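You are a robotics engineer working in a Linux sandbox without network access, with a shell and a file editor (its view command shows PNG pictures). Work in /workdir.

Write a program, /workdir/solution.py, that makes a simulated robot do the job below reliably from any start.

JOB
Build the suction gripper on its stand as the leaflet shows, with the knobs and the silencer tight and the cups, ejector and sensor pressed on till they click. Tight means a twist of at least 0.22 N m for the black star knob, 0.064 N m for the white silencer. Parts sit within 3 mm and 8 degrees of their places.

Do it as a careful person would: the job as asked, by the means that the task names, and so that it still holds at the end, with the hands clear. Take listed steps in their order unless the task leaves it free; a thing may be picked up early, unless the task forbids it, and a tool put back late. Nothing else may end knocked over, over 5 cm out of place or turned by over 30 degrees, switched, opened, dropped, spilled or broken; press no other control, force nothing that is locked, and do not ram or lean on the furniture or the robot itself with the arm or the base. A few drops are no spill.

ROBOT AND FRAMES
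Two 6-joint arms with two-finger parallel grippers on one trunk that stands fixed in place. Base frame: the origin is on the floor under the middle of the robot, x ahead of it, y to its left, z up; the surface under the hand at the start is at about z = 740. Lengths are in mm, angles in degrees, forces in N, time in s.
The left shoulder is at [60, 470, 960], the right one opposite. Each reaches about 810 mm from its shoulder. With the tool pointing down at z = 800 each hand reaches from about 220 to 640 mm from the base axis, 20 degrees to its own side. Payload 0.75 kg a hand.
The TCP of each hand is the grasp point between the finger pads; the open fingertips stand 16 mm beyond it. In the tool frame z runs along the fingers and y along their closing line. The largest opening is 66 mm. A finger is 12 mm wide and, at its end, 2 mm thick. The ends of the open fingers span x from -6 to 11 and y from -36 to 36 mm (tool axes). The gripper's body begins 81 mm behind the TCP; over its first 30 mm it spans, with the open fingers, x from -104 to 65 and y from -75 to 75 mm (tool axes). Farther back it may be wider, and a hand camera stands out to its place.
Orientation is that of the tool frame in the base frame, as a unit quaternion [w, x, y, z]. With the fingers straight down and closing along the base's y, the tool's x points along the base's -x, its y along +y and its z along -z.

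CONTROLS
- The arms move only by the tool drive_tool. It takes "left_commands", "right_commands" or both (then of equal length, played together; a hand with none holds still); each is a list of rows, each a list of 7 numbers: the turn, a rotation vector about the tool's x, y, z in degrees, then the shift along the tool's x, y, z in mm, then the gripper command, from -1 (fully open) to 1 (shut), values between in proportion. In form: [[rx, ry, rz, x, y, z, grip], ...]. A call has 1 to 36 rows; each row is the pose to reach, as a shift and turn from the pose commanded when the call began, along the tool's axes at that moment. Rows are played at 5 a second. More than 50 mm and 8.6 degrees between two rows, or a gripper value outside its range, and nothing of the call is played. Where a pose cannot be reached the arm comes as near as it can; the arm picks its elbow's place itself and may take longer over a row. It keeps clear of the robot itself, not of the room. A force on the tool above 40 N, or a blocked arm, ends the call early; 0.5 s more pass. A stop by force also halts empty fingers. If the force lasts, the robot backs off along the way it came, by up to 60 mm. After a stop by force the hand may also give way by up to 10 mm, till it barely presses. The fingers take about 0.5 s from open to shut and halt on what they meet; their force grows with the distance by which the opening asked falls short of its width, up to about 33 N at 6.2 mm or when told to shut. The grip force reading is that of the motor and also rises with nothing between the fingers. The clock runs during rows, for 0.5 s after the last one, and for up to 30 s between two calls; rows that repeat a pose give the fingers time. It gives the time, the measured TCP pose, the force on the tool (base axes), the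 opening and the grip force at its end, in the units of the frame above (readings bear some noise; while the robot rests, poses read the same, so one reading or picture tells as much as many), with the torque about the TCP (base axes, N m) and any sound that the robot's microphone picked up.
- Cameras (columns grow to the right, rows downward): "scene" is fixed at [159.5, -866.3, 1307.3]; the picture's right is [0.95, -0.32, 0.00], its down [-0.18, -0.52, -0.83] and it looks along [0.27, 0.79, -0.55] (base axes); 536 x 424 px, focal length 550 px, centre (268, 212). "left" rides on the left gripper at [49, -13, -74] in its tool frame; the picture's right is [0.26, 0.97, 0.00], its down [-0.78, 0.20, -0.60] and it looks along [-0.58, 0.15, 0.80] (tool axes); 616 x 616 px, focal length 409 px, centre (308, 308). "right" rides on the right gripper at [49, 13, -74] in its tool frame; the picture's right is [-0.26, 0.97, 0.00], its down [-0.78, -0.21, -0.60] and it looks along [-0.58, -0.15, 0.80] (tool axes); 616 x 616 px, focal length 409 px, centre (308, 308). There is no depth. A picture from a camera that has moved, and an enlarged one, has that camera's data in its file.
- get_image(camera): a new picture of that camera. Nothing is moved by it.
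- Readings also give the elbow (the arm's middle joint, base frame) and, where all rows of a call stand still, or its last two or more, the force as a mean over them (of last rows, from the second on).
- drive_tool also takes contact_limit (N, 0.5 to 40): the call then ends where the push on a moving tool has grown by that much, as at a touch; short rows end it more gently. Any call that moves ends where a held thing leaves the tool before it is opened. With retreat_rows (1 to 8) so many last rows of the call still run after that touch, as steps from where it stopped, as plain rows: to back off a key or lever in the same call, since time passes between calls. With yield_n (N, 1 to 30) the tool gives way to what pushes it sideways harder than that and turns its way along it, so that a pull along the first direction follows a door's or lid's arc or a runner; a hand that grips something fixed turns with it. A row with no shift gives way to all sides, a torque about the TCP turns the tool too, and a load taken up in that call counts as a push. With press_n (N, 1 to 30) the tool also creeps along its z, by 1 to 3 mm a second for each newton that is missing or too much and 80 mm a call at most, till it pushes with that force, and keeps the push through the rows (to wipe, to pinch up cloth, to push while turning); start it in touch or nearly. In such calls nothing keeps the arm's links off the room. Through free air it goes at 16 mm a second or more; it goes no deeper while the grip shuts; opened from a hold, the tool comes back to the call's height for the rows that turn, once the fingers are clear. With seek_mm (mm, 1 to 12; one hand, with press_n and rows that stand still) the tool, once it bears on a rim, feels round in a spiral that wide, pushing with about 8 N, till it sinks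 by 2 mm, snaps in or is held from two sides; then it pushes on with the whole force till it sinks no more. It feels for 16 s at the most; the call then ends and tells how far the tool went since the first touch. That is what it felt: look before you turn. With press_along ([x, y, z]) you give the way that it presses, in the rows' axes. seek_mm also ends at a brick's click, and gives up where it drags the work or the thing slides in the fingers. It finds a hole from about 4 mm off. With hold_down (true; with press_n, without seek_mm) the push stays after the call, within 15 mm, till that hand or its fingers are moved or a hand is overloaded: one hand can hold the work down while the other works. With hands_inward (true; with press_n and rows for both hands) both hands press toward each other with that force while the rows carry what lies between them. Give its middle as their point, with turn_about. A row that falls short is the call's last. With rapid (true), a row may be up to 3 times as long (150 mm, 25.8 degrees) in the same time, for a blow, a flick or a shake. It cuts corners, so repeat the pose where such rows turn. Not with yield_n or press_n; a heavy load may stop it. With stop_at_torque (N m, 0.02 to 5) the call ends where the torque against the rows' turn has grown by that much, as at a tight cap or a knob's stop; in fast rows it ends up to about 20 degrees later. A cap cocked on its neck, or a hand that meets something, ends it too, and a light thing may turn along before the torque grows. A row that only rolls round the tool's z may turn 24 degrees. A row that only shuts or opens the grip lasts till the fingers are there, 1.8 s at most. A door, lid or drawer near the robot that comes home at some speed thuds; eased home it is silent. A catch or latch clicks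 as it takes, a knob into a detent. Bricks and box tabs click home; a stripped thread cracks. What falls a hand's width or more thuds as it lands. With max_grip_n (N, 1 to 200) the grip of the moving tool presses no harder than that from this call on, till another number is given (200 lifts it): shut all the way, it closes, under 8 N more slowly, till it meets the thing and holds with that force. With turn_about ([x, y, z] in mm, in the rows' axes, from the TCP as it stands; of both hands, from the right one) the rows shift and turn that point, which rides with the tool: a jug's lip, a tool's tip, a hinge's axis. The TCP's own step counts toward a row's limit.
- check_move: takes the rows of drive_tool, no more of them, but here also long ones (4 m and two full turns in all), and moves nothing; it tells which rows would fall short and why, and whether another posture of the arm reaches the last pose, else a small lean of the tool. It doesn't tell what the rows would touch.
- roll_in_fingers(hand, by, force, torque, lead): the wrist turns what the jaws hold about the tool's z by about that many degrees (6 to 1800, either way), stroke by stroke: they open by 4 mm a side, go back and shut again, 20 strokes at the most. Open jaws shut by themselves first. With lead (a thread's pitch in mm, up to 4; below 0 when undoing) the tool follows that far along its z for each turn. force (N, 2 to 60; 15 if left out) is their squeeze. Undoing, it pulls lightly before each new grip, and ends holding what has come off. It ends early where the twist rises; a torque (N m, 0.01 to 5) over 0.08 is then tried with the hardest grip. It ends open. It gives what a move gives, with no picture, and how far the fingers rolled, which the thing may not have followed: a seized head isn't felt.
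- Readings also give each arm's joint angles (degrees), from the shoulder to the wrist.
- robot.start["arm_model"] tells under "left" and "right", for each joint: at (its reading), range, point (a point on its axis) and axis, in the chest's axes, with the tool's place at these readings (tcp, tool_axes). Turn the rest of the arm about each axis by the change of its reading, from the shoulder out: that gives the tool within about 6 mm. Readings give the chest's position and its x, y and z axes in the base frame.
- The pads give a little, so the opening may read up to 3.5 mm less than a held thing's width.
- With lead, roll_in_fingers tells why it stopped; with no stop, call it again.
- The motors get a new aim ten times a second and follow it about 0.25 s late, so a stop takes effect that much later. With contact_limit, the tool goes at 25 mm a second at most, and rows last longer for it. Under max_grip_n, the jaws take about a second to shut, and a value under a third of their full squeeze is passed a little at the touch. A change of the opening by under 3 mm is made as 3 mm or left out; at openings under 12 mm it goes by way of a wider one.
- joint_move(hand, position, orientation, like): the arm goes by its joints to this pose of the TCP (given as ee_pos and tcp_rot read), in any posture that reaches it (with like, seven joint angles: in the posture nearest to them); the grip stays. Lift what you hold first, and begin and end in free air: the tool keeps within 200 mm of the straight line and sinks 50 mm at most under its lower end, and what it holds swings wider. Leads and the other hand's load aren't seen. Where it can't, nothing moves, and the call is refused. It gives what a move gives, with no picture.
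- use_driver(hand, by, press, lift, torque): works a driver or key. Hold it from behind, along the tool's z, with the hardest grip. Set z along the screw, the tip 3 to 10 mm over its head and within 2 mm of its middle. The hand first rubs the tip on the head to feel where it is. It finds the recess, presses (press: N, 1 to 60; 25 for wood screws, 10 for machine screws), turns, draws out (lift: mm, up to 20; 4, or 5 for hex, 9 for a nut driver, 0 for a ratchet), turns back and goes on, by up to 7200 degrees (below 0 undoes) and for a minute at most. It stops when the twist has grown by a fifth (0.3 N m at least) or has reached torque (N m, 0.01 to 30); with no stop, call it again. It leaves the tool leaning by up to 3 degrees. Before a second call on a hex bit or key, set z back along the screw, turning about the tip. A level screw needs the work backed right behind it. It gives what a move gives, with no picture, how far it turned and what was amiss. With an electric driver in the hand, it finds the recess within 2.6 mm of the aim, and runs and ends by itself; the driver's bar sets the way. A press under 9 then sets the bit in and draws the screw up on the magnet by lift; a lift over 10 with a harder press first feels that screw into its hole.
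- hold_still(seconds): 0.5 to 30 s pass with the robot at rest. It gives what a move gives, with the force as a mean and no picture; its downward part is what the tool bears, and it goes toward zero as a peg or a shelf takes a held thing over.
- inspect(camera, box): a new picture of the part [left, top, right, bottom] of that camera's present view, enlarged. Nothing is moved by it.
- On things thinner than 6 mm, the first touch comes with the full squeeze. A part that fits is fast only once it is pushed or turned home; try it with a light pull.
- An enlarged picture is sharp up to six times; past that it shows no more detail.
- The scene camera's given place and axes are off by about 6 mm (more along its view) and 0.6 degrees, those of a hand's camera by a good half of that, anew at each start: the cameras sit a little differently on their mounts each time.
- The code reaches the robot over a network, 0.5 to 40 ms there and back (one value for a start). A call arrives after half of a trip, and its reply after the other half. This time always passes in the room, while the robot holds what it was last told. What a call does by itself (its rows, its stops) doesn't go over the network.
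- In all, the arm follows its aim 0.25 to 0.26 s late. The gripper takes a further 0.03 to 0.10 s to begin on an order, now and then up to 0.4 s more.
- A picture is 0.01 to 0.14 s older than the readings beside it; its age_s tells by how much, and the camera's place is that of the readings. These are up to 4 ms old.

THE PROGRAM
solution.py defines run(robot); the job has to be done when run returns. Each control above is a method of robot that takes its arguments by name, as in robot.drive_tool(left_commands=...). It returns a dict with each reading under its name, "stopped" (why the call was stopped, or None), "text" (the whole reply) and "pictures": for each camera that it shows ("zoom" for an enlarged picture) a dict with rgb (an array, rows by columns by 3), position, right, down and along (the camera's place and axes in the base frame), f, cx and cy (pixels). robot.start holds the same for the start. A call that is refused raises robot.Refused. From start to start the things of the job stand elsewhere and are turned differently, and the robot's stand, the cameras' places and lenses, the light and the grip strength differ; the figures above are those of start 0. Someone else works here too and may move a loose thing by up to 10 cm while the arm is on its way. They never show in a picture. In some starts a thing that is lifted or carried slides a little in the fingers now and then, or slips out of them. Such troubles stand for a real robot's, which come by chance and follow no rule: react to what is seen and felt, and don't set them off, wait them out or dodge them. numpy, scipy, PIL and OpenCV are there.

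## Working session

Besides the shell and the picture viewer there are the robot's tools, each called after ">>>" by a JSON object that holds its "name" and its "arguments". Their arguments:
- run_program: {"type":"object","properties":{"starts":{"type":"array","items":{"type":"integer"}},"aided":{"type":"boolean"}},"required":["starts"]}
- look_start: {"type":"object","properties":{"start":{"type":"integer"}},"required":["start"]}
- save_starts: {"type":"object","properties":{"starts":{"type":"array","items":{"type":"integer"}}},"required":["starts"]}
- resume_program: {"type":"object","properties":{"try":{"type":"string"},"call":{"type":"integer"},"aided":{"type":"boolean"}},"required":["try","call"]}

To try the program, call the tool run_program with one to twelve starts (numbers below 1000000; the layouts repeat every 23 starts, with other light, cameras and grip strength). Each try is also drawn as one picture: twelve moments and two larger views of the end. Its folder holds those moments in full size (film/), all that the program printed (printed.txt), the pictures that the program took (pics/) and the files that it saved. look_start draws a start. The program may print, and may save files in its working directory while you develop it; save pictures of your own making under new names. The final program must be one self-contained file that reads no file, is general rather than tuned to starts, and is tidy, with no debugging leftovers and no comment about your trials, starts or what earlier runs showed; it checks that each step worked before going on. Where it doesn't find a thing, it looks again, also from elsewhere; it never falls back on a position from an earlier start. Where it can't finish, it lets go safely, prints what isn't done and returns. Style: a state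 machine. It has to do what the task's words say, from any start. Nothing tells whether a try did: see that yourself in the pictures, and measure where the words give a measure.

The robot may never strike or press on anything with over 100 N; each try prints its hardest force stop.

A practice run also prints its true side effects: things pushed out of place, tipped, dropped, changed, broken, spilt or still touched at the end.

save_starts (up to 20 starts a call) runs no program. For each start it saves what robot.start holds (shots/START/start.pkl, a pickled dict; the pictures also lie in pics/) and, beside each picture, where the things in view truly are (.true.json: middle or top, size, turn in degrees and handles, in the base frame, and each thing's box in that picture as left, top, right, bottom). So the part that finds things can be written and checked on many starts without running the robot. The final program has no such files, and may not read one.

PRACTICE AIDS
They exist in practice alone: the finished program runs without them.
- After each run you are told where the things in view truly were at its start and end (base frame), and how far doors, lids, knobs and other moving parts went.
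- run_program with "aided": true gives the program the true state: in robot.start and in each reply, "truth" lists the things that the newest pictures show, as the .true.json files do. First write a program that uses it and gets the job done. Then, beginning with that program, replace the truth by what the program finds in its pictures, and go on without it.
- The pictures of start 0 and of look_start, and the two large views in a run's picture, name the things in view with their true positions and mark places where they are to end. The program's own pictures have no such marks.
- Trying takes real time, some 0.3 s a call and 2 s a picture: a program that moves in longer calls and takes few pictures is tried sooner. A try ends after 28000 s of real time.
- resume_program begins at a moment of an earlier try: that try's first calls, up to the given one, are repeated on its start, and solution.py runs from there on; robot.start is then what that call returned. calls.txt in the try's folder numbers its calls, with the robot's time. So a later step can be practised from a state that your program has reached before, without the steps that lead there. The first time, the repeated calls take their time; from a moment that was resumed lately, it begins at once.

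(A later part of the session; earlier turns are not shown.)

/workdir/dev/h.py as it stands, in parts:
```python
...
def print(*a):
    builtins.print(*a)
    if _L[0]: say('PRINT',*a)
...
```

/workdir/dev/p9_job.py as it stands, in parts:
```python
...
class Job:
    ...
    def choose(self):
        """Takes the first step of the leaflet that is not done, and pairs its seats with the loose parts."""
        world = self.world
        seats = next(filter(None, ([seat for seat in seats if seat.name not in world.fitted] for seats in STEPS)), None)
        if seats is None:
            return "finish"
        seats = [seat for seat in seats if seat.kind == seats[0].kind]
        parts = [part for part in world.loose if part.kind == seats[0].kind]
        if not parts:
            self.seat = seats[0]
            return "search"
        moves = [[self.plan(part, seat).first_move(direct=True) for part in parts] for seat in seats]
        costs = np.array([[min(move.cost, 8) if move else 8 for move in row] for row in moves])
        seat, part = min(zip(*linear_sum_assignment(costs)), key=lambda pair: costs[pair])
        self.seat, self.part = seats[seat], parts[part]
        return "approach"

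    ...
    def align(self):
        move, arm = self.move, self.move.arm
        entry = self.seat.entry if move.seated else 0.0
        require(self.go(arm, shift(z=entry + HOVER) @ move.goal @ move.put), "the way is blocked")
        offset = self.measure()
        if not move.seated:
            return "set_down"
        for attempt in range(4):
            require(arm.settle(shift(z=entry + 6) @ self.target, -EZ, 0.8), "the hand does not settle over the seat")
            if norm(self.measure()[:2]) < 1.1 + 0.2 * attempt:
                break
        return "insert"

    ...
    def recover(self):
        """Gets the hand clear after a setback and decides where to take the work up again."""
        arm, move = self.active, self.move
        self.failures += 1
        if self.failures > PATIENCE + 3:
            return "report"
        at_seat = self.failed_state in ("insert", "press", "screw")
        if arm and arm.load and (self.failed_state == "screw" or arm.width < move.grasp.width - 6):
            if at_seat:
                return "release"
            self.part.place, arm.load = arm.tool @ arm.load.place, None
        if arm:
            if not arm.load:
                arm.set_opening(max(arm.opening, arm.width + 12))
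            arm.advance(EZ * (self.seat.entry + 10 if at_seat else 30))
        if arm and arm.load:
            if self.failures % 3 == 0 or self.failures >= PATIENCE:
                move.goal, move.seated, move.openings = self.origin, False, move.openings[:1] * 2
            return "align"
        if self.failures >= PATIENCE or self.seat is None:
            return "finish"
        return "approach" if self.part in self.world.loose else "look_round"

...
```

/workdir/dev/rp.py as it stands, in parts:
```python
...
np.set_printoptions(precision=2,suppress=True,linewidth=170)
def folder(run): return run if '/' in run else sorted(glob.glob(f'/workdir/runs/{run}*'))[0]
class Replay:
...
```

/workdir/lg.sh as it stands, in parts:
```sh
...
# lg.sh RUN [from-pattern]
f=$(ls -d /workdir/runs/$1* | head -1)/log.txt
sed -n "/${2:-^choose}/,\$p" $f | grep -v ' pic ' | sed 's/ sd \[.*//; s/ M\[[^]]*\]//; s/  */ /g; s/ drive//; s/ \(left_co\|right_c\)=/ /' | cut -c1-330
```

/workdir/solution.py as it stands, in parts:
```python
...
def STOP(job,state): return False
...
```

>>> {"name": "run_program", "arguments": {"starts": [3,5,16], "aided": true}}

```text
start 3: the program ran to its end; ended at 707 s after 315 calls; force stops 0; side effects: none; picture: runs/029_start3/film.png
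truly, at the start (base frame, mm): green spring middle [593.0, 228.0, 751.0], turned 89.0 degrees; red cross arm middle [592.0, 346.0, 769.0], turned 147.0 degrees; red cross arm middle [411.0, -525.0, 769.0], turned -152.0 degrees; green spring middle [258.0, 39.0, 751.0], turned 134.0 degrees; green spring middle [525.0, 46.0, 751.0], turned -28.0 degrees; brass collar middle [423.0, 355.0, 746.0], turned -88.0 degrees; brass collar middle [368.0, 349.0, 746.0], turned -175.0 degrees; brass collar middle [477.0, -311.0, 746.0], turned 81.0 degrees; green spring middle [263.0, -196.0, 751.0], turned 165.0 degrees; brass collar middle [250.0, -117.0, 746.0], turned 63.0 degrees; blue suction cup middle [581.0, -35.0, 754.0], turned -156.0 degrees; blue suction cup middle [484.0, 388.0, 754.0], turned -160.0 degrees; black star knob middle [577.0, 99.0, 753.0], turned -119.0 degrees; blue suction cup middle [515.0, -156.0, 754.0], turned 140.0 degrees; blue suction cup middle [318.0, -309.0, 754.0], turned -168.0 degrees; grey vacuum ejector middle [386.0, 230.0, 751.0], turned -83.0 degrees
truly, at the end (base frame, mm): green spring middle [466.0, 89.0, 813.0], turned 65.0 degrees; red cross arm middle [401.0, 89.0, 819.0], turned 90.0 degrees; red cross arm middle [401.0, -131.0, 819.0], turned -89.0 degrees; brass collar middle [335.0, 89.0, 830.0], turned -115.0 degrees; brass collar middle [466.0, 89.0, 830.0], turned 155.0 degrees; brass collar middle [335.0, -131.0, 830.0], turned 66.0 degrees; blue suction cup middle [581.0, -35.0, 754.0], turned -156.0 degrees; black star knob middle [577.0, 99.0, 753.0], turned -119.0 degrees; blue suction cup middle [515.0, -156.0, 754.0], turned 140.0 degrees; blue suction cup middle [318.0, -310.0, 754.0], turned -167.0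 degrees; grey vacuum ejector middle [386.0, 230.0, 751.0], turned -83.0 degrees; black star knob middle [414.0, -285.0, 753.0], turned 109.0 degrees; white silencer middle [286.0, -259.0, 749.0], turned 13.0 degrees; part sensor middle [536.0, -434.0, 749.0], turned 161.0 degrees
right far cup, grasp: the fingers have missed the part
right far cup, grasp: the fingers have missed the part
right far cup, grasp: the fingers have missed the part
right far cup, grasp: the fingers have missed the part
Not done: left far cup, left near cup, right far cup, right near cup.
done 315 10 cpu 74 MB 371

start 5: the program ran to its end; ended at 703 s after 315 calls; force stops 0; side effects: none; picture: runs/029_start5/film.png
truly, at the start (base frame, mm): green spring middle [555.0, 289.0, 751.0], turned -157.0 degrees; red cross arm middle [445.0, 372.0, 769.0], turned -92.0 degrees; red cross arm middle [286.0, -95.0, 769.0], turned -71.0 degrees; green spring middle [403.0, 485.0, 751.0], turned 127.0 degrees; green spring middle [481.0, 304.0, 751.0], turned 20.0 degrees; brass collar middle [542.0, 236.0, 746.0], turned -8.0 degrees; brass collar middle [457.0, 463.0, 746.0], turned 126.0 degrees; brass collar middle [481.0, -137.0, 746.0], turned -145.0 degrees; green spring middle [485.0, -332.0, 751.0], turned 38.0 degrees; brass collar middle [520.0, 81.0, 746.0], turned 45.0 degrees; blue suction cup middle [380.0, 534.0, 754.0], turned 81.0 degrees; blue suction cup middle [497.0, 523.0, 754.0], turned 116.0 degrees; black star knob middle [529.0, -14.0, 753.0], turned 141.0 degrees; blue suction cup middle [350.0, -355.0, 754.0], turned 39.0 degrees; blue suction cup middle [276.0, -254.0, 754.0], turned 169.0 degrees; grey vacuum ejector middle [286.0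, 544.0, 751.0], turned -3.0 degrees
truly, at the end (base frame, mm): green spring middle [417.0, 18.0, 813.0], turned 172.0 degrees; red cross arm middle [351.0, 240.0, 819.0], turned -90.0 degrees; red cross arm middle [351.0, 20.0, 819.0], turned -91.0 degrees; green spring middle [416.0, 240.0, 813.0], turned 96.0 degrees; green spring middle [285.0, 239.0, 813.0], turned -10.0 degrees; brass collar middle [416.0, 240.0, 830.0], turned -7.0 degrees; brass collar middle [285.0, 239.0, 830.0], turned 80.0 degrees; brass collar middle [285.0, 22.0, 830.0], turned -115.0 degrees; green spring middle [284.0, 22.0, 813.0], turned 84.0 degrees; brass collar middle [417.0, 18.0, 830.0], turned 45.0 degrees; blue suction cup middle [380.0, 534.0, 754.0], turned 81.0 degrees; blue suction cup middle [498.0, 524.0, 754.0], turned 116.0 degrees; black star knob middle [529.0, -14.0, 753.0], turned 141.0 degrees; blue suction cup middle [350.0, -355.0, 754.0], turned 39.0 degrees; blue suction cup middle [276.0, -254.0, 754.0], turned 169.0 degrees; grey vacuum ejector middle [286.0, 544.0, 751.0], turned -3.0 degrees
left near cup, grasp: the fingers have missed the part
left near cup, grasp: the fingers have missed the part
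left near cup, grasp: the fingers have missed the part
left near cup, grasp: the fingers have missed the part
Not done: left far cup, left near cup, right far cup, right near cup.
done 315 10 cpu 78 MB 371

start 16: the program ran to its end; ended at 939 s after 414 calls; force stops 0; side effects: none; picture: runs/029_start16/film.png
truly, at the start (base frame, mm): green spring middle [590.0, -88.0, 751.0], turned 103.0 degrees; red cross arm middle [336.0, 206.0, 769.0], turned -69.0 degrees; red cross arm middle [651.0, -375.0, 769.0], turned -111.0 degrees; green spring middle [626.0, 162.0, 751.0], turned -162.0 degrees; green spring middle [301.0, -294.0, 751.0], turned -69.0 degrees; brass collar middle [292.0, 332.0, 746.0], turned 10.0 degrees; brass collar middle [520.0, -33.0, 746.0], turned -98.0 degrees; brass collar middle [608.0, -44.0, 746.0], turned 122.0 degrees; green spring middle [570.0, -1.0, 751.0], turned 152.0 degrees; brass collar middle [525.0, -206.0, 746.0], turned 166.0 degrees; blue suction cup middle [475.0, 243.0, 754.0], turned -162.0 degrees; blue suction cup middle [364.0, 328.0, 754.0], turned -124.0 degrees; black star knob middle [553.0, 203.0, 753.0], turned -144.0 degrees; blue suction cup middle [624.0, -207.0, 754.0], turned -59.0 degrees; blue suction cup middle [532.0, -127.0, 754.0], turned -99.0 degrees; grey vacuum ejector middle [316.0, 451.0, 751.0], turned 29.0 degrees
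truly, at the end (base frame, mm): green spring middle [466.0, -131.0, 813.0], turned 118.0 degrees; red cross arm middle [399.0, 90.0, 819.0], turned -89.0 degrees; red cross arm middle [400.0, -130.0, 819.0], turned -90.0 degrees; green spring middle [465.0, 92.0, 813.0], turned -176.0 degrees; green spring middle [334.0, -130.0, 813.0], turned -52.0 degrees; brass collar middle [333.0, 88.0, 830.0], turned -20.0 degrees; brass collar middle [466.0, -130.0, 830.0], turned -96.0 degrees; brass collar middle [465.0, 92.0, 830.0], turned 150.0 degrees; green spring middle [333.0, 88.0, 813.0], turned 171.0 degrees; brass collar middle [333.0, -130.0, 830.0], turned -157.0 degrees; blue suction cup middle [475.0, 244.0, 754.0], turned -165.0 degrees; blue suction cup middle [364.0, 328.0, 754.0], turned -124.0 degrees; black star knob middle [553.0, 203.0, 753.0], turned -144.0 degrees; blue suction cup middle [624.0, -207.0, 754.0], turned -59.0 degrees; blue suction cup middle [532.0, -127.0, 754.0], turned -99.0 degrees; grey vacuum ejector middle [316.0, 451.0, 751.0], turned 29.0 degrees
right far spring, align: the stand does not show
right far spring, align: the stand does not show
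right far spring, align: the stand does not show
right far spring, align: the stand does not show
right far spring, align: the stand does not show
right far spring, align: the stand does not show
left near cup, grasp: the fingers have missed the part
left near cup, grasp: the fingers have missed the part
left near cup, grasp: the fingers have missed the part
left near cup, grasp: the fingers have missed the part
Not done: left far cup, left near cup, right far cup, right near cup.
done 414 10 cpu 81 MB 410
```

```bash
cd /workdir; cat > sm.py <<'E'
"""sm.py RUN.. : one line per move"""
import sys,glob,re
for run in sys.argv[1:]:
  for d in sorted(glob.glob(f'/workdir/runs/{run}*')):
    print('==',d.split('/')[-1]);line='';st=''
    def nums(s): return [float(x) for x in re.findall(r'-?\d+\.?\d*(?:e-?\d+)?',s)]
    def f(v): return ','.join(f'{x:.1f}' for x in v)
    for l in open(d+'/log.txt'):
        t=l.strip()
        if not l.startswith(' '):
            st=t.split()[0]
            if st=='approach':
                if line: print(line)
                line=re.sub(r'approach |star |cross ','',t).replace('left ','L').replace('right ','R').replace(' @','@')
            elif st in('recover','look_round','search','finish','set_down','thumb'): line+=' '+st.upper()
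        elif t.startswith('move '): w=t.split();line+=f' {w[1][0]}{w[3]}'
        elif re.match(r'(part|load0?|stand|base) sup',t):
            v=nums(t.split('sup')[1])
            if v[0]<0.7: line+=f' {t.split()[0]}{int(v[0]*100)}/{int(v[1])}'
        elif t.startswith('moved'):
            v=nums(t)
            if max(map(abs,v[3:]))>3: line+=' mv'+f(v[3:])
        elif t.startswith('closed'): v=nums(t);line+=f' w{v[0]:.0f}'+(' pm'+f(v[4:]) if max(map(abs,v[4:]))>2 else '')
        elif t.startswith('in hand'): ih=nums(t)
        elif t.startswith('OFFSET'):
            v=nums(t)
            if st=='insert': line+=' IN'+f(v[:3])+' h'+f([ih[1],ih[3],ih[5]])
            elif st=='align': line+='.'
        elif t.startswith('VERIFY'): v=nums(t);line+=' V'+f(v[3:])
        elif t.startswith('PRINT'): line+=' !'+t.split(': ')[-1][:34]
        elif t.startswith('bite'): v=nums(t);line+=f' b{v[0]:.0f}:{v[1]:.2f}' if v[1]>0.22 else ''
        elif re.match(r'\d+ \d+s',t):
            if 'seek_mm' in t: line+=' SEEK'
            if 'heard' in t: line+=' <'+t.split('heard: ')[1].split()[0]+' '+t.split(' F[')[1].split(']')[0].split(', ')[2]+'>'
            if 'stopped' in t: line+=' STOP('+t.split()[0]+':'+t.split('): ')[-1][:38]+')'
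    print(line)
E
python3 sm.py 028 029
```

```text
== 028_start0
 IN0.2,0.4,10.8 h-0.6,0.8,-0.7 SEEK stand64/130 IN0.1,0.7,1.9 h-0.6,1.2,-2.2 <snap 18.36> base66/129 V-0.4,0.0,0.7
ejector@184 l-90 part59/108 w55. SET_DOWN
ejector@205 l-45 w55. SET_DOWN
ejector@225 l-4 part67/166 w21 STOP(234:the held thing left the tool; the comm) !the way is blocked RECOVER LOOK_ROUND
ejector@240 l-4 part69/168 w21.. IN0.2,-0.8,0.3 h-1.6,2.1,1.5 <snap 8.5> stand55/334 base48/237 V-0.4,0.1,-1.2
silencer@272 !no grasp is within reach RECOVER
silencer@274 !no grasp is within reach RECOVER
silencer@276 !no grasp is within reach RECOVER
silencer@278 !no grasp is within reach RECOVER FINISH !silencer. !PRINT done 282 4 cpu 18 MB 351
== 029_start16
Larm@42 l0 w26.. IN-0.1,-0.7,18.3 h-0.2,0.9,-0.6 stand68/343 V-0.2,-0.4,-0.3
Rarm@66 r-4 w26.. IN-0.2,0.0,17.1 h0.7,2.0,0.4 V-0.2,-0.1,-0.9
Rnear spring@90 r0 w12.. base67/60 IN-0.3,0.1,39.3 h-0.2,0.2,1.0 V-0.1,-0.3,-0.2
Lfar spring@109 l-15 w12.. IN1.5,-0.8,41.3 h-0.6,-2.2,-1.3 V0.0,0.1,0.4
Rfar spring@131 r-22 w12 stand0/0 !the stand does not show RECOVER stand0/0 !the stand does not show RECOVER stand0/0 !the stand does not show RECOVER. SET_DOWN
Rfar spring@157 r-22 w12 stand0/0 !the stand does not show RECOVER. SET_DOWN
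Rfar spring@179 r-22 w12 pm2.6,-0.2,2.1 stand0/0 !the stand does not show RECOVER. SET_DOWN
Rfar spring@199 r-22 w12 stand0/0 !the stand does not show RECOVER. SET_DOWN
Rfar spring@219 r-22 w12.. IN0.6,1.3,39.1 h-0.6,-1.4,3.0 V0.1,-0.1,-0.5
Lnear spring@241 r-30 w12 pm-3.6,0.4,0.5.. IN0.1,1.3,39.4 h-0.1,1.2,-0.6 V-0.0,0.4,-0.0
Rnear collar@265 r0 w14 pm-2.3,1.5,1.1.. IN0.7,1.8,25.0 h0.5,2.4,-1.7 SEEK STOP(287:it sank and bears again, or is held fr) base66/56 IN-0.9,-1.6,2.6 h0.9,3.1,-3.6 V-0.7,-0.3,0.5
Lnear collar@293 part69/22 l4 w15 pm-2.8,-0.8,-0.2.. IN-1.1,0.7,17.3 h0.3,3.0,-0.2 base63/75 V-1.3,-0.0,-0.1
Rfar collar@317 r-15 w15... IN-0.4,-0.0,18.1 h0.0,0.3,-1.3 V-0.2,0.3,1.4
Lfar collar@342 r-30 w15... base28/4 IN-0.5,3.0,20.2 h-0.1,-0.3,-1.8 V0.0,-0.2,0.7
Lnear cup@371 l0 w18 !the fingers have missed the part RECOVER
Lnear cup@382 l0 w18 !the fingers have missed the part RECOVER
Lnear cup@393 l4 w18 !the fingers have missed the part RECOVER
Lnear cup@403 l-4 w18 pm2.7,1.8,2.3 !the fingers have missed the part RECOVER FINISH !left far cup, left near cup, right !PRINT done 414 10 cpu 81 MB 410
== 029_start3
Rarm@42 r0 w25.. IN0.4,0.2,19.6 h-0.3,1.8,-0.9 stand68/286 V-0.0,0.5,-0.6
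Larm@65 l0 w25 pm0.3,1.1,2.1.. IN0.4,0.2,17.7 h-0.3,0.6,-3.0 V0.2,-0.0,-0.5
Rnear spring@91 r0 w12.. IN-0.4,-0.5,39.9 h-1.3,-2.9,1.7 V0.2,-0.3,-0.9
Rfar spring@111 r-4 w11 base68/122.. base53/105 IN0.2,-1.4,40.3 h-1.0,-3.3,0.2 base56/137 V0.2,-1.1,-0.8
Lfar spring@133 l-8 w11.. IN0.8,-0.3,39.5 h-1.0,0.3,1.0 V-0.3,-0.3,-0.9
Lnear spring@155 part56/14 l15 w12 pm-2.3,0.1,2.4 base68/90. base66/85. IN-0.2,0.6,39.8 h-0.2,1.9,-1.4 base33/56 V-0.9,-1.8,0.7
Lnear collar@178 l0 w14 base56/42. base57/44. base68/45 IN0.0,0.0,17.5 h0.0,-0.0,-0.1 base65/58 V0.1,0.2,0.6
Rnear collar@200 r0 w14.. base59/36 IN-1.6,0.3,17.3 h-0.0,1.0,-0.1 base55/50 V-1.2,0.4,-0.0
Rfar collar@223 r-4 w14 base61/100. base56/96. base53/89. IN-0.2,-0.3,16.7 h-0.1,0.9,-0.7 base54/111 V-0.1,-0.2,0.8
Lfar collar@250 l-4 w14 base53/92. base56/105. IN0.5,-0.6,18.6 h-0.1,-0.1,-0.2 base68/142 V-0.2,-0.3,0.2
Rfar cup@273 r0 w17 !the fingers have missed the part RECOVER
Rfar cup@284 r0 w18 !the fingers have missed the part RECOVER
Rfar cup@294 r-4 w17 !the fingers have missed the part RECOVER
Rfar cup@303 r-4 w17 !the fingers have missed the part RECOVER FINISH !left far cup, left near cup, right !PRINT done 315 10 cpu 74 MB 371
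== 029_start5
Larm@54 l0 w25.. IN1.4,0.1,17.6 h-0.4,1.6,-1.7 stand62/313 V1.0,0.2,-1.0
Rarm@75 r0 w25.. IN-0.6,1.1,21.9 h-0.7,2.1,-0.7 stand62/279 V0.4,-0.2,-1.5
Lfar spring@97 l0 w12.. IN0.2,-0.3,38.7 h-0.6,0.7,-0.5 V-0.3,-0.3,-0.1
Lnear spring@121 l0 w12. base67/68. base68/60 IN-0.7,0.4,38.5 h-0.9,-0.3,0.3 V0.5,0.1,-0.3
Rnear spring@143 r-4 w12 load066/27.. IN-0.9,-1.2,39.1 h-3.0,2.4,-3.8 base59/91 V-1.2,0.2,-1.5
Rfar spring@168 l-8 w12.. IN1.4,-1.2,40.2 h-1.1,-2.3,-0.1 V-0.0,-0.2,1.3
Lnear collar@189 l0 w15.. base63/43 IN0.4,0.1,16.5 h-0.2,-1.2,-1.4 V0.1,0.1,1.0
Lfar collar@210 l-4 w14.. stand68/137 IN-0.8,-0.1,16.0 h-0.2,-1.0,-1.9 V-0.5,-0.1,0.9
Rnear collar@229 r-4 w15 base63/78. base64/82. IN0.1,0.1,17.2 h-0.1,1.4,-0.3 V-0.0,0.1,0.6
Rfar collar@251 l-8 w15.. IN-0.4,-0.4,16.9 h-0.1,0.1,-0.5 V-0.4,-0.3,1.0
Lnear cup@274 l0 w18 !the fingers have missed the part RECOVER
Lnear cup@285 l0 w18 !the fingers have missed the part RECOVER
Lnear cup@294 l4 w18 !the fingers have missed the part RECOVER
Lnear cup@304 l-4 w17 !the fingers have missed the part RECOVER FINISH !left far cup, left near cup, right !PRINT done 315 10 cpu 78 MB 371
```

```bash
cd /workdir && ls dev && wc -l dev/p[0-9]_*.py dev/h.py && cat dev/x4.py && cat dev/mk.sh
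```

```text
P5.pkl
P6.pkl
ana0.py
ana1.py
ana10.py
ana2.py
ana3.py
ana4.py
ana5.py
ana6.py
ana7.py
ana8.py
ana9.py
base0.py
cal.pkl
dv.py
e1.py
e2.py
e3.py
e4.py
e5.py
e6.py
e7.py
e8.py
e9.py
ed.py
h.py
ld.py
mk.sh
mock.py
obs10.pkl
old_kin.py
p1_geom.py
p2_vision.py
p3_kin.py
p4_arm.py
p5_world.py
p6_find.py
p7_travel.py
p8_plan.py
p9_job.py
rp.py
runs
shots
standfits.pkl
t1.py
t10.py
t11.py
t12.py
t13.py
t14.py
t15.py
t16.py
t17.py
t18.py
t19.py
t2.py
t20.py
t21.py
t22.py
t23.py
t24.py
t25.py
t26.py
t27.py
t28.py
t29.py
t3.py
t30.py
t31.py
t32.py
t4.py
t5.py
t6.py
t7.py
t8.py
t9.py
vn.py
x1.py
x2.py
x3.py
x4.py
  244 dev/p1_geom.py
  210 dev/p2_vision.py
   66 dev/p3_kin.py
  216 dev/p4_arm.py
  197 dev/p5_world.py
  176 dev/p6_find.py
   51 dev/p7_travel.py
  189 dev/p8_plan.py
  435 dev/p9_job.py
   66 dev/h.py
 1850 total
PATIENCE=4
def SETUP(robot):
    if robot.start['clock']>0: del STEPS[4:];del STEPS[1]
    else: del STEPS[1:4]
#!/bin/bash
# mk.sh [RESUME checkpoint] [extra file]
cd /workdir/dev; cat p[0-9]_*.py h.py > ../solution.py
echo "RESUME='$1'" >> ../solution.py
echo "def STOP(job,state): return False" >> ../solution.py
echo "def SETUP(robot): pass" >> ../solution.py
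[ -n "$2" ] && cat $2 >> ../solution.py
python3 -c "import ast;ast.parse(open('/workdir/solution.py').read())"
```

```bash
cd /workdir && cat dev/p9_job.py
```

```text
# ---------------------------------------------------------------- the job

# Each thread's turns, the rise of torque in N m that shows it to be tight, and a squeeze that slips soon after.
THREADS = {"knob": (6.4, 0.27, 24), "silencer": (3.0, 0.1, 20)}
BITE = 24
PATIENCE = 9  # setbacks in a row, after which the work is given up


class Setback(Exception):
    """A step has not had the outcome that it should have."""


def require(condition, trouble):
    if not condition:
        raise Setback(trouble)


class Job:
    def __init__(self, robot):
        self.robot, self.world = robot, World()
        self.arms = [Arm(robot, side) for side in ("left", "right")]
        self.active = None  # the arm that is out of its parking place
        self.seat = self.part = self.move = None
        self.origin = self.goal = self.target = None  # the part's pose at its pick and at its goal, and the tool's pose there
        self.failed_state, self.failures, self.searches = None, 0, 0

    def step(self, state):
        """Runs one state and gives the next one."""
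        try:
            return getattr(self, state)()
        except (Setback, self.robot.Refused) as trouble:
            print(f"{self.seat.name if self.seat else 'stand'}, {state}: {trouble}")
            self.failed_state = state
            return "recover"

    # ---- moving

    def park(self, arm):
        place = arm.chain.shoulder + (230, 0, 120)
        arm.follow(route(arm, arm.solve(facing(arm, place)), self.world.obstacles()))
        self.active = None

    def go(self, arm, tool):
        """Takes an arm to a tool pose through free air, once the other arm is out of the way."""
        goal = arm.solve(tool)
        if np.isnan(goal[0]):
            return False
        if self.active not in (None, arm):
            self.park(self.active)
        self.active = arm
        return arm.follow(route(arm, goal, self.world.obstacles()))

    def view_from(self, arm, tools):
        """A picture from the first of the tool poses that is within reach and clear of everything."""
        obstacles, points = self.world.obstacles(), carried_points(arm)
        for tool in tools:
            if np.isfinite(arm.solve(tool)[0]) and room(obstacles, apply(tool, points), 25.0) >= 25:
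                self.go(arm, tool)
                return arm.picture()
        return None

    # ---- getting to know the table

    def locate_stand(self):
        world = self.world
        views = [HandView(arm, self.robot.start["pictures"][arm.side]) for arm in self.arms]
        for arm in sorted(self.arms, key=lambda arm: -abs(arm.tool[1, 3])):
            self.park(arm)
        places = [(arm, np.array([x, y * np.sign(arm.chain.shoulder[1]), TABLE]))
                  for x, y in ((420, 100), (420, 300), (330, 0), (520, 200)) for arm in self.arms]
        while views or places:
            if not views:
                arm, place = places.pop(0)
                views.append(self.view_from(arm, [viewpoint(arm, place, 430, lean) for lean in (0, 10, 20)]))
            view = views.pop(0)
            fit = view and find_stand(view)
            if fit:
                place = view.camera @ fit.place
                world.stand = pose((*place[:2, 3], TABLE), turn(heading(place[:3, 0]) * EZ))
                return "calibrate"
        return "finish"

    def calibrate(self):
        world = self.world
        for arm in self.arms:
            for distance, lean, roll, sway in ((340, 0, 0, 0), (240, 0, 70, 0), (260, 0, 0, 22), (240, 20, 0, 0),
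                                               (260, 0, 0, -22), (240, 0, -70, 0), (280, -22, 0, 0)):
                beam = apply(world.stand, BEAM * EZ)
                view = self.view_from(arm, [viewpoint(arm, beam, distance + 4 * more, lean + more, roll, sway)
                                            for more in range(0, 50, 6)])
                fit = view and find_stand(view)
                if fit:
                    world.sights.append((view, fit))
                    world.calibrate()
            own = [view for view, _ in world.sights if view.arm is arm]
            if len(own) < 3:
                return "finish"
            arm.seen_mount = find_mount(own)
            world.calibrate()
            world.balance(own)
        views = [view for view, _ in world.sights]
        world.find_leaflet(views[::2])
        for view in views:
            world.observe(view)
        return "survey"

    def survey(self, done=lambda: False):
        """Looks at the table from above until every cell that can be shown has been seen; each search looks from elsewhere."""
        world, other = self.world, self.searches
        for arm in sorted(self.arms, key=lambda arm: arm is not self.active):
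            side = np.sign(arm.chain.shoulder[1])
            tools = [facing(arm, arm.chain.shoulder + (*turn(-side * angle * EZ)[:2, 0] * radius, 110 - 25 * other), lean, roll)
                     for angle in range(-5 * other, 61, 12) for radius in (230, 330, 430, 520)
                     for lean in (-22, 0) for roll in (0, 60, -60)]
            tools = np.array([tool for tool in tools if np.isfinite(arm.solve(tool)[0]) and tool[0, 3] < 560])
            view = HandView(arm, self.robot.start["pictures"][arm.side])
            free = np.uint8(~view.hidden(view.bodies(), 22))
            shows = []
            for camera in tools @ arm.mount:
                pixels, sight = view.project(apply(inv(camera), CELLS)), camera[:3, 3] - CELLS
                near = norm(sight, axis=-1) < np.minimum(620, 1.6 * sight[..., 2])
                shows.append(near & view.inside(pixels, 22) & (view.sample(free, pixels) > 0))
            shows = np.array(shows) & (side * CELLS[..., 1] > -20) & world.wanted()
            while not done():
                gains = (shows & ~world.seen).sum((1, 2))
                if gains.max() < 12:
                    break
                best = gains.argmax()
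                shows[best] = False
                view = self.view_from(arm, [tools[best]])
                if view:
                    world.observe(view)
        return "choose"

    # ---- taking a part

    def plan(self, part, seat):
        return Planner(self.world, self.arms, part, seat, 0.4 * self.failures)

    def choose(self):
        """Takes the first step of the leaflet that is not done, and pairs its seats with the loose parts."""
        world = self.world
        seats = next(filter(None, ([seat for seat in seats if seat.name not in world.fitted] for seats in STEPS)), None)
        if seats is None:
            return "finish"
        seats = [seat for seat in seats if seat.kind == seats[0].kind]
        parts = [part for part in world.loose if part.kind == seats[0].kind]
        if not parts:
            self.seat = seats[0]
            return "search"
        moves = [[self.plan(part, seat).first_move(direct=True) for part in parts] for seat in seats]
        costs = np.array([[min(move.cost, 8) if move else 8 for move in row] for row in moves])
        seat, part = min(zip(*linear_sum_assignment(costs)), key=lambda pair: costs[pair])
        self.seat, self.part = seats[seat], parts[part]
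        return "approach"

    def sight_part(self, view, reach):
        """Refines the place of the chosen part by a close picture."""
        part = self.part
        turns = [spin(z=yaw) for yaw in ((0, 20, -20) if part.kind == "knob" and reach > 5 else (0,))]
        fit = track(view, SHAPES[part.kind], inv(view.camera) @ part.place, [0.4, 0.4, 10, 6, 6, 1.5],
                    view.bodies(self.world.furniture()), level_frame(part), reach, turns)
        note("part", view, fit)
        if fit.support < 0.55:
            return False
        say("moved", step_vector(inv(part.place @ level_frame(part)) @ view.camera @ fit.place @ level_frame(part)))
        place = view.camera @ fit.place
        part.place = place if part.kind in PERIODS else nearest_twin(part.kind, place, part.place)
        if part not in self.world.loose:
            self.world.loose.append(part)
        return True

    def approach(self):
        """Takes a close look at the part on the way to it."""
        part = self.part
        move = self.plan(part, self.seat).first_move()
        require(move, "no grasp is within reach")
        arm, pick = move.arm, part.place @ move.pick
        arm.opening = OPEN
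        ways = (170, 140, 200) if part.kind == "arm" else (100, 70, 130)
        view = self.view_from(arm, [pick @ shift(z=-way) for way in ways]
                              + [viewpoint(arm, part.middle, 240, lean) for lean in range(0, 50, 8)])
        require(view, "there is no place to look from")
        self.world.observe(view)
        if not self.sight_part(view, 10.0):
            self.world.loose = [each for each in self.world.loose if each is not part]
            raise Setback("the part is not where it was")
        self.move = self.plan(part, self.seat).first_move()
        require(self.move, "no grasp is within reach")
        return "grasp"

    def grasp(self):
        part, move, arm = self.part, self.move, self.move.arm
        arm.opening = move.openings[0]
        require(self.go(arm, shift(z=move.grasp.rise) @ part.place @ move.pick), "the way to the part is blocked")
        require(self.sight_part(arm.picture(), 5.0), "the part is not where it was")
        pick = part.place @ move.pick
        require(arm.settle(shift(z=move.grasp.rise - 6) @ pick, -EZ), "the hand does not settle over the part")
        require(arm.descend(pick, nudges=2) < 3.5, "the fingers do not get down to the part")
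        arm.set_opening(0, max_grip_n=200)
        say("closed", arm.width, step_vector(inv(pick) @ arm.tool))
        require(-5 < arm.width - move.grasp.width < 3, "the fingers have missed the part")
        self.world.loose.remove(part)
        self.origin = pick @ inv(move.put)
        arm.load, arm.clicked = Part(part.kind, inv(move.put)), False
        require(arm.advance(RISE * EZ), "the part does not lift")
        return "align"

    # ---- putting it in its place

    def measure_load(self, view):
        load, arm = view.arm.load, view.arm
        others, pads = view.bodies(self.world.furniture()), inv(load.place) @ shift(*self.move.grasp.pad)
        fit = track(view, SHAPES[load.kind], inv(arm.mount) @ load.place, [0.7, 1.5, 1.5, 2.5, 0.4, 3], others, pads, 5.0)
        if fit.support < 0.75:
            note("load0", view, fit)
            slides = [shift(*-way * view.tool[2, :3]) @ spin(y=tilt) for way in (0, 8, -8) for tilt in (0, 12, -12)]
            slid = track(view, SHAPES[load.kind], inv(arm.mount) @ load.place, [1, 10, 2, 6, 0.5, 6], others, pads, 6.0, slides)
            fit = slid if slid.support > fit.support + 0.08 else fit
        note("load", view, fit)
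        say("in hand", step_vector(arm.mount @ fit.place @ self.move.put))
        require(fit.support > 0.5, "the part does not show in the fingers")
        load.place = arm.mount @ fit.place

    def measure_seat(self, view):
        """The seat's pose as this picture shows it: first the whole stand is fitted, then what carries the seat."""
        world, seat, load = self.world, self.seat, view.arm.load
        held = [] if load is None else [(SHAPES[load.kind], view.tool @ load.place)]
        fitted = [part.body for part in world.fitted.values()]
        fit = track(view, STAND, inv(view.camera) @ world.stand, [0.3, 0.3, 0.3, 2, 2, 1.5], view.bodies(held + fitted),
                    inv(world.stand) @ world.seat_pose(seat), 6.0)
        note("stand", view, fit)
        require(fit.support > 0.5, "the stand does not show")
        drift = view.camera @ fit.place @ inv(world.stand)
        say("drift", step_vector(inv(world.seat_pose(seat)) @ drift @ world.seat_pose(seat)))
        base, place = world.fitted[seat.base].body if seat.base else (ON_BEAM, world.stand)
        others = [(solids, drift @ each) for solids, each in [(CRADLE, world.stand), (ON_BEAM, world.stand)] + fitted
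                  if solids is not base or each is not place]
        fit = Fit(view, base, inv(view.camera) @ drift @ place, [0.3, 0.3, 0.8, 1, 1, 0.4], view.bodies(held + others),
                  (9, 5, 3, 2), shift(*seat.place[:3, 3]))
        note("base", view, fit)
        say("base", step_vector(inv(drift @ place @ seat.place) @ view.camera @ fit.place @ seat.place))
        return view.camera @ fit.place @ seat.place

    def measure(self):
        """Looks at the load and at its goal; gives the load's offset from the goal, in the base frame."""
        move, arm = self.move, self.move.arm
        require(arm.width > move.grasp.width - 6, "the part has left the fingers")
        view = arm.picture()
        self.measure_load(view)
        held = view.tool @ arm.load.place
        self.goal = nearest_twin(arm.load.kind, self.measure_seat(view) if move.seated else move.goal, held)
        self.target = self.goal @ inv(arm.load.place)
        say("OFFSET", (held - self.goal)[:3, 3], turn_vector(held @ inv(self.goal)))
        return (held - self.goal)[:3, 3]

    def align(self):
        move, arm = self.move, self.move.arm
        entry = self.seat.entry if move.seated else 0.0
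        require(self.go(arm, shift(z=entry + HOVER) @ move.goal @ move.put), "the way is blocked")
        offset = self.measure()
        if not move.seated:
            return "set_down"
        for attempt in range(4):
            require(arm.settle(shift(z=entry + 6) @ self.target, -EZ, 0.8), "the hand does not settle over the seat")
            if norm(self.measure()[:2]) < 1.1 + 0.2 * attempt:
                break
        return "insert"

    def set_down(self):
        arm = self.move.arm
        require(arm.settle(shift(z=HOVER - 4) @ self.target, -EZ, 3.0), "the hand does not settle over the table")
        require(arm.descend(shift(z=-1.5) @ self.target, 3.0, 2) < 5, "the part does not get down to the table")
        say("down miss", (arm.tool - self.target)[:3, 3])
        return "release"

    def insert(self):
        seat, arm = self.seat, self.move.arm
        arm.descend(shift(z=seat.entry - 7) @ self.target, 3.0, 0)
        if self.measure()[2] > seat.entry - 2:
            arm.seek()
            require(self.measure()[2] < seat.entry - 2, "the part does not go on")
        if seat.kind in SCREWED:
            return "screw"
        short = arm.descend(self.target, nudges=1)
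        say("insert miss", (arm.tool - self.target)[:3, 3])
        if seat.kind in PRESSED:
            return "press"
        require(short < 4, "the part does not go down")
        return "release"

    def press(self):
        arm = self.move.arm
        for force in (3, 6, 9, 12, 15, 18, 22, 26, 30):
            if not arm.clicked:
                arm.push(force)
        require(arm.clicked, "the part does not click")
        return "release"

    def strokes(self, hold):
        """Joint paths, a degree apart, of the clockwise turns round the seat's axis that begin with a tool pose in the seat."""
        path = self.move.arm.solve(np.array([self.goal @ spin(z=-angle) @ hold for angle in range(720)]))
        return np.split(path, np.flatnonzero(~(abs(np.diff(path, axis=0)).max(1) < 8)) + 1)

    def regrip(self, path, stride, squeeze):
        """Lets go, centres the hand on a stroke's path and takes hold again at its beginning."""
        arm = self.move.arm
        arm.set_opening(self.move.grasp.width + 14)
        back = path[max(1, abs(path - arm.joints).sum(1).argmin())::-1]
        arm.sense = np.zeros(6)
        require(arm.play(arm.between(arm.command, back[0] + arm.lag(back[0]), 6.0)) and arm.trace(back, stride), "the hand is blocked")
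        arm.sense = np.zeros(6)
        arm.recover_command(0.5)
        arm.command = path[0] + arm.lag(path[0])
        arm.set_opening(0, max_grip_n=squeeze)
        require(arm.width > self.move.grasp.width - 6, "the fingers have missed the part")

    def screw(self):
        """Runs the part down in long strokes, and near the thread's end in short bites, until two in a row meet the twist."""
        move, arm = self.move, self.move.arm
        turns, rise, squeeze = THREADS[self.seat.kind]
        level = (inv(self.goal) @ arm.tool @ arm.load.place)[2, 3]
        path = self.strokes(shift(z=level - 3) @ inv(arm.load.place))[0]
        full = max(self.strokes(shift(z=1) @ move.put), key=len)
        stride = int(np.clip(100 / max(abs(move.grasp.lean), 1), 5, 20))
        to_go, readings, tight = int(360 * (turns - 0.8)), [], 0
        while tight < 2:
            require(to_go > -2500, "the thread does not come to an end")
            if tight or len(path) <= BITE:
                self.regrip(full, stride, squeeze)
                path = full
            if to_go > BITE:
                count = min(to_go, len(path) - 1)
                if not arm.trace(path[:count + 1], stride, stop_at_torque=rise):
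                    count, to_go = len(path), len(path)
            else:
                count = BITE
                arm.trace(path[:count + 1], 6)
            path, to_go = path[count:], to_go - count
            readings.append(arm.twist)
            say("bite", to_go, arm.twist, (arm.tool - self.target)[:3, 3])
            tight = tight + 1 if arm.twist > min(np.median(readings), 0.2) + rise else 0
            to_go = min(to_go, 0) if tight else to_go
        return "release"

    def release(self):
        move, arm, part = self.move, self.move.arm, self.part
        arm.set_opening(move.openings[1])
        part.place = nearest_twin(part.kind, self.world.seat_pose(self.seat) if move.seated else move.goal, self.goal)
        arm.load = None
        arm.advance(EZ * move.grasp.rise)
        if move.seated:
            return "verify"
        part.doubt = 1000
        self.world.loose.append(part)
        return "approach"

    def verify(self):
        part, world = self.part, self.world
        view = self.move.arm.picture()
        seat = nearest_twin(part.kind, self.measure_seat(view), part.place)
        turns = [spin(z=yaw) for yaw in ((0, 20, -20) if part.kind == "knob" else (0,))]
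        fit = track(view, SHAPES[part.kind], inv(view.camera) @ seat, [1, 1, 15 if part.kind == "knob" else 2, 1, 1, 2],
                    view.bodies(world.furniture()), reach=3.0, variants=turns)
        note("load", view, fit)
        offset = inv(seat) @ view.camera @ fit.place
        say("VERIFY", step_vector(offset))
        part.place = part.place @ offset
        world.fitted[self.seat.name] = part
        self.failures = self.searches = 0
        return "choose"

    # ---- when something has gone wrong

    def recover(self):
        """Gets the hand clear after a setback and decides where to take the work up again."""
        arm, move = self.active, self.move
        self.failures += 1
        if self.failures > PATIENCE + 3:
            return "report"
        at_seat = self.failed_state in ("insert", "press", "screw")
        if arm and arm.load and (self.failed_state == "screw" or arm.width < move.grasp.width - 6):
            if at_seat:
                return "release"
            self.part.place, arm.load = arm.tool @ arm.load.place, None
        if arm:
            if not arm.load:
                arm.set_opening(max(arm.opening, arm.width + 12))
            arm.advance(EZ * (self.seat.entry + 10 if at_seat else 30))
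        if arm and arm.load:
            if self.failures % 3 == 0 or self.failures >= PATIENCE:
                move.goal, move.seated, move.openings = self.origin, False, move.openings[:1] * 2
            return "align"
        if self.failures >= PATIENCE or self.seat is None:
            return "finish"
        return "approach" if self.part in self.world.loose else "look_round"

    def look_round(self):
        """Looks from above at the table round the place where the part was last known to be."""
        place = np.r_[self.part.middle[:2], TABLE]
        arm = min(self.arms, key=lambda arm: norm(arm.chain.shoulder - place) - 100 * (arm is self.active))
        arm.opening = OPEN
        for roll in (50, -50):
            view = self.view_from(arm, [viewpoint(arm, place, 300 + 3 * lean, lean, roll) for lean in range(0, 60, 6)])
            if view:
                self.world.observe(view)
        return "choose"

    def search(self):
        self.searches += 1
        if self.searches > 3:
            print(f"No part was found for the {self.seat.name}.")
            return "finish"
        self.world.seen[:] = False
        return self.survey(lambda: any(part.kind == self.seat.kind for part in self.world.loose))

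    def finish(self):
        """Takes the hands clear."""
        for arm in self.arms:
            arm.opening = OPEN if arm.load is None else arm.opening
            self.park(arm)
        return "report"

    def report(self):
        undone = [seat.name for seats in STEPS for seat in seats if seat.name not in self.world.fitted]
        print("Not done: " + ", ".join(undone) + "." if undone else "The suction gripper is built.")
        return "done"


def run(robot):
    job, state = Job(robot), "locate_stand"
    while state != "done":
        state = job.step(state)
```

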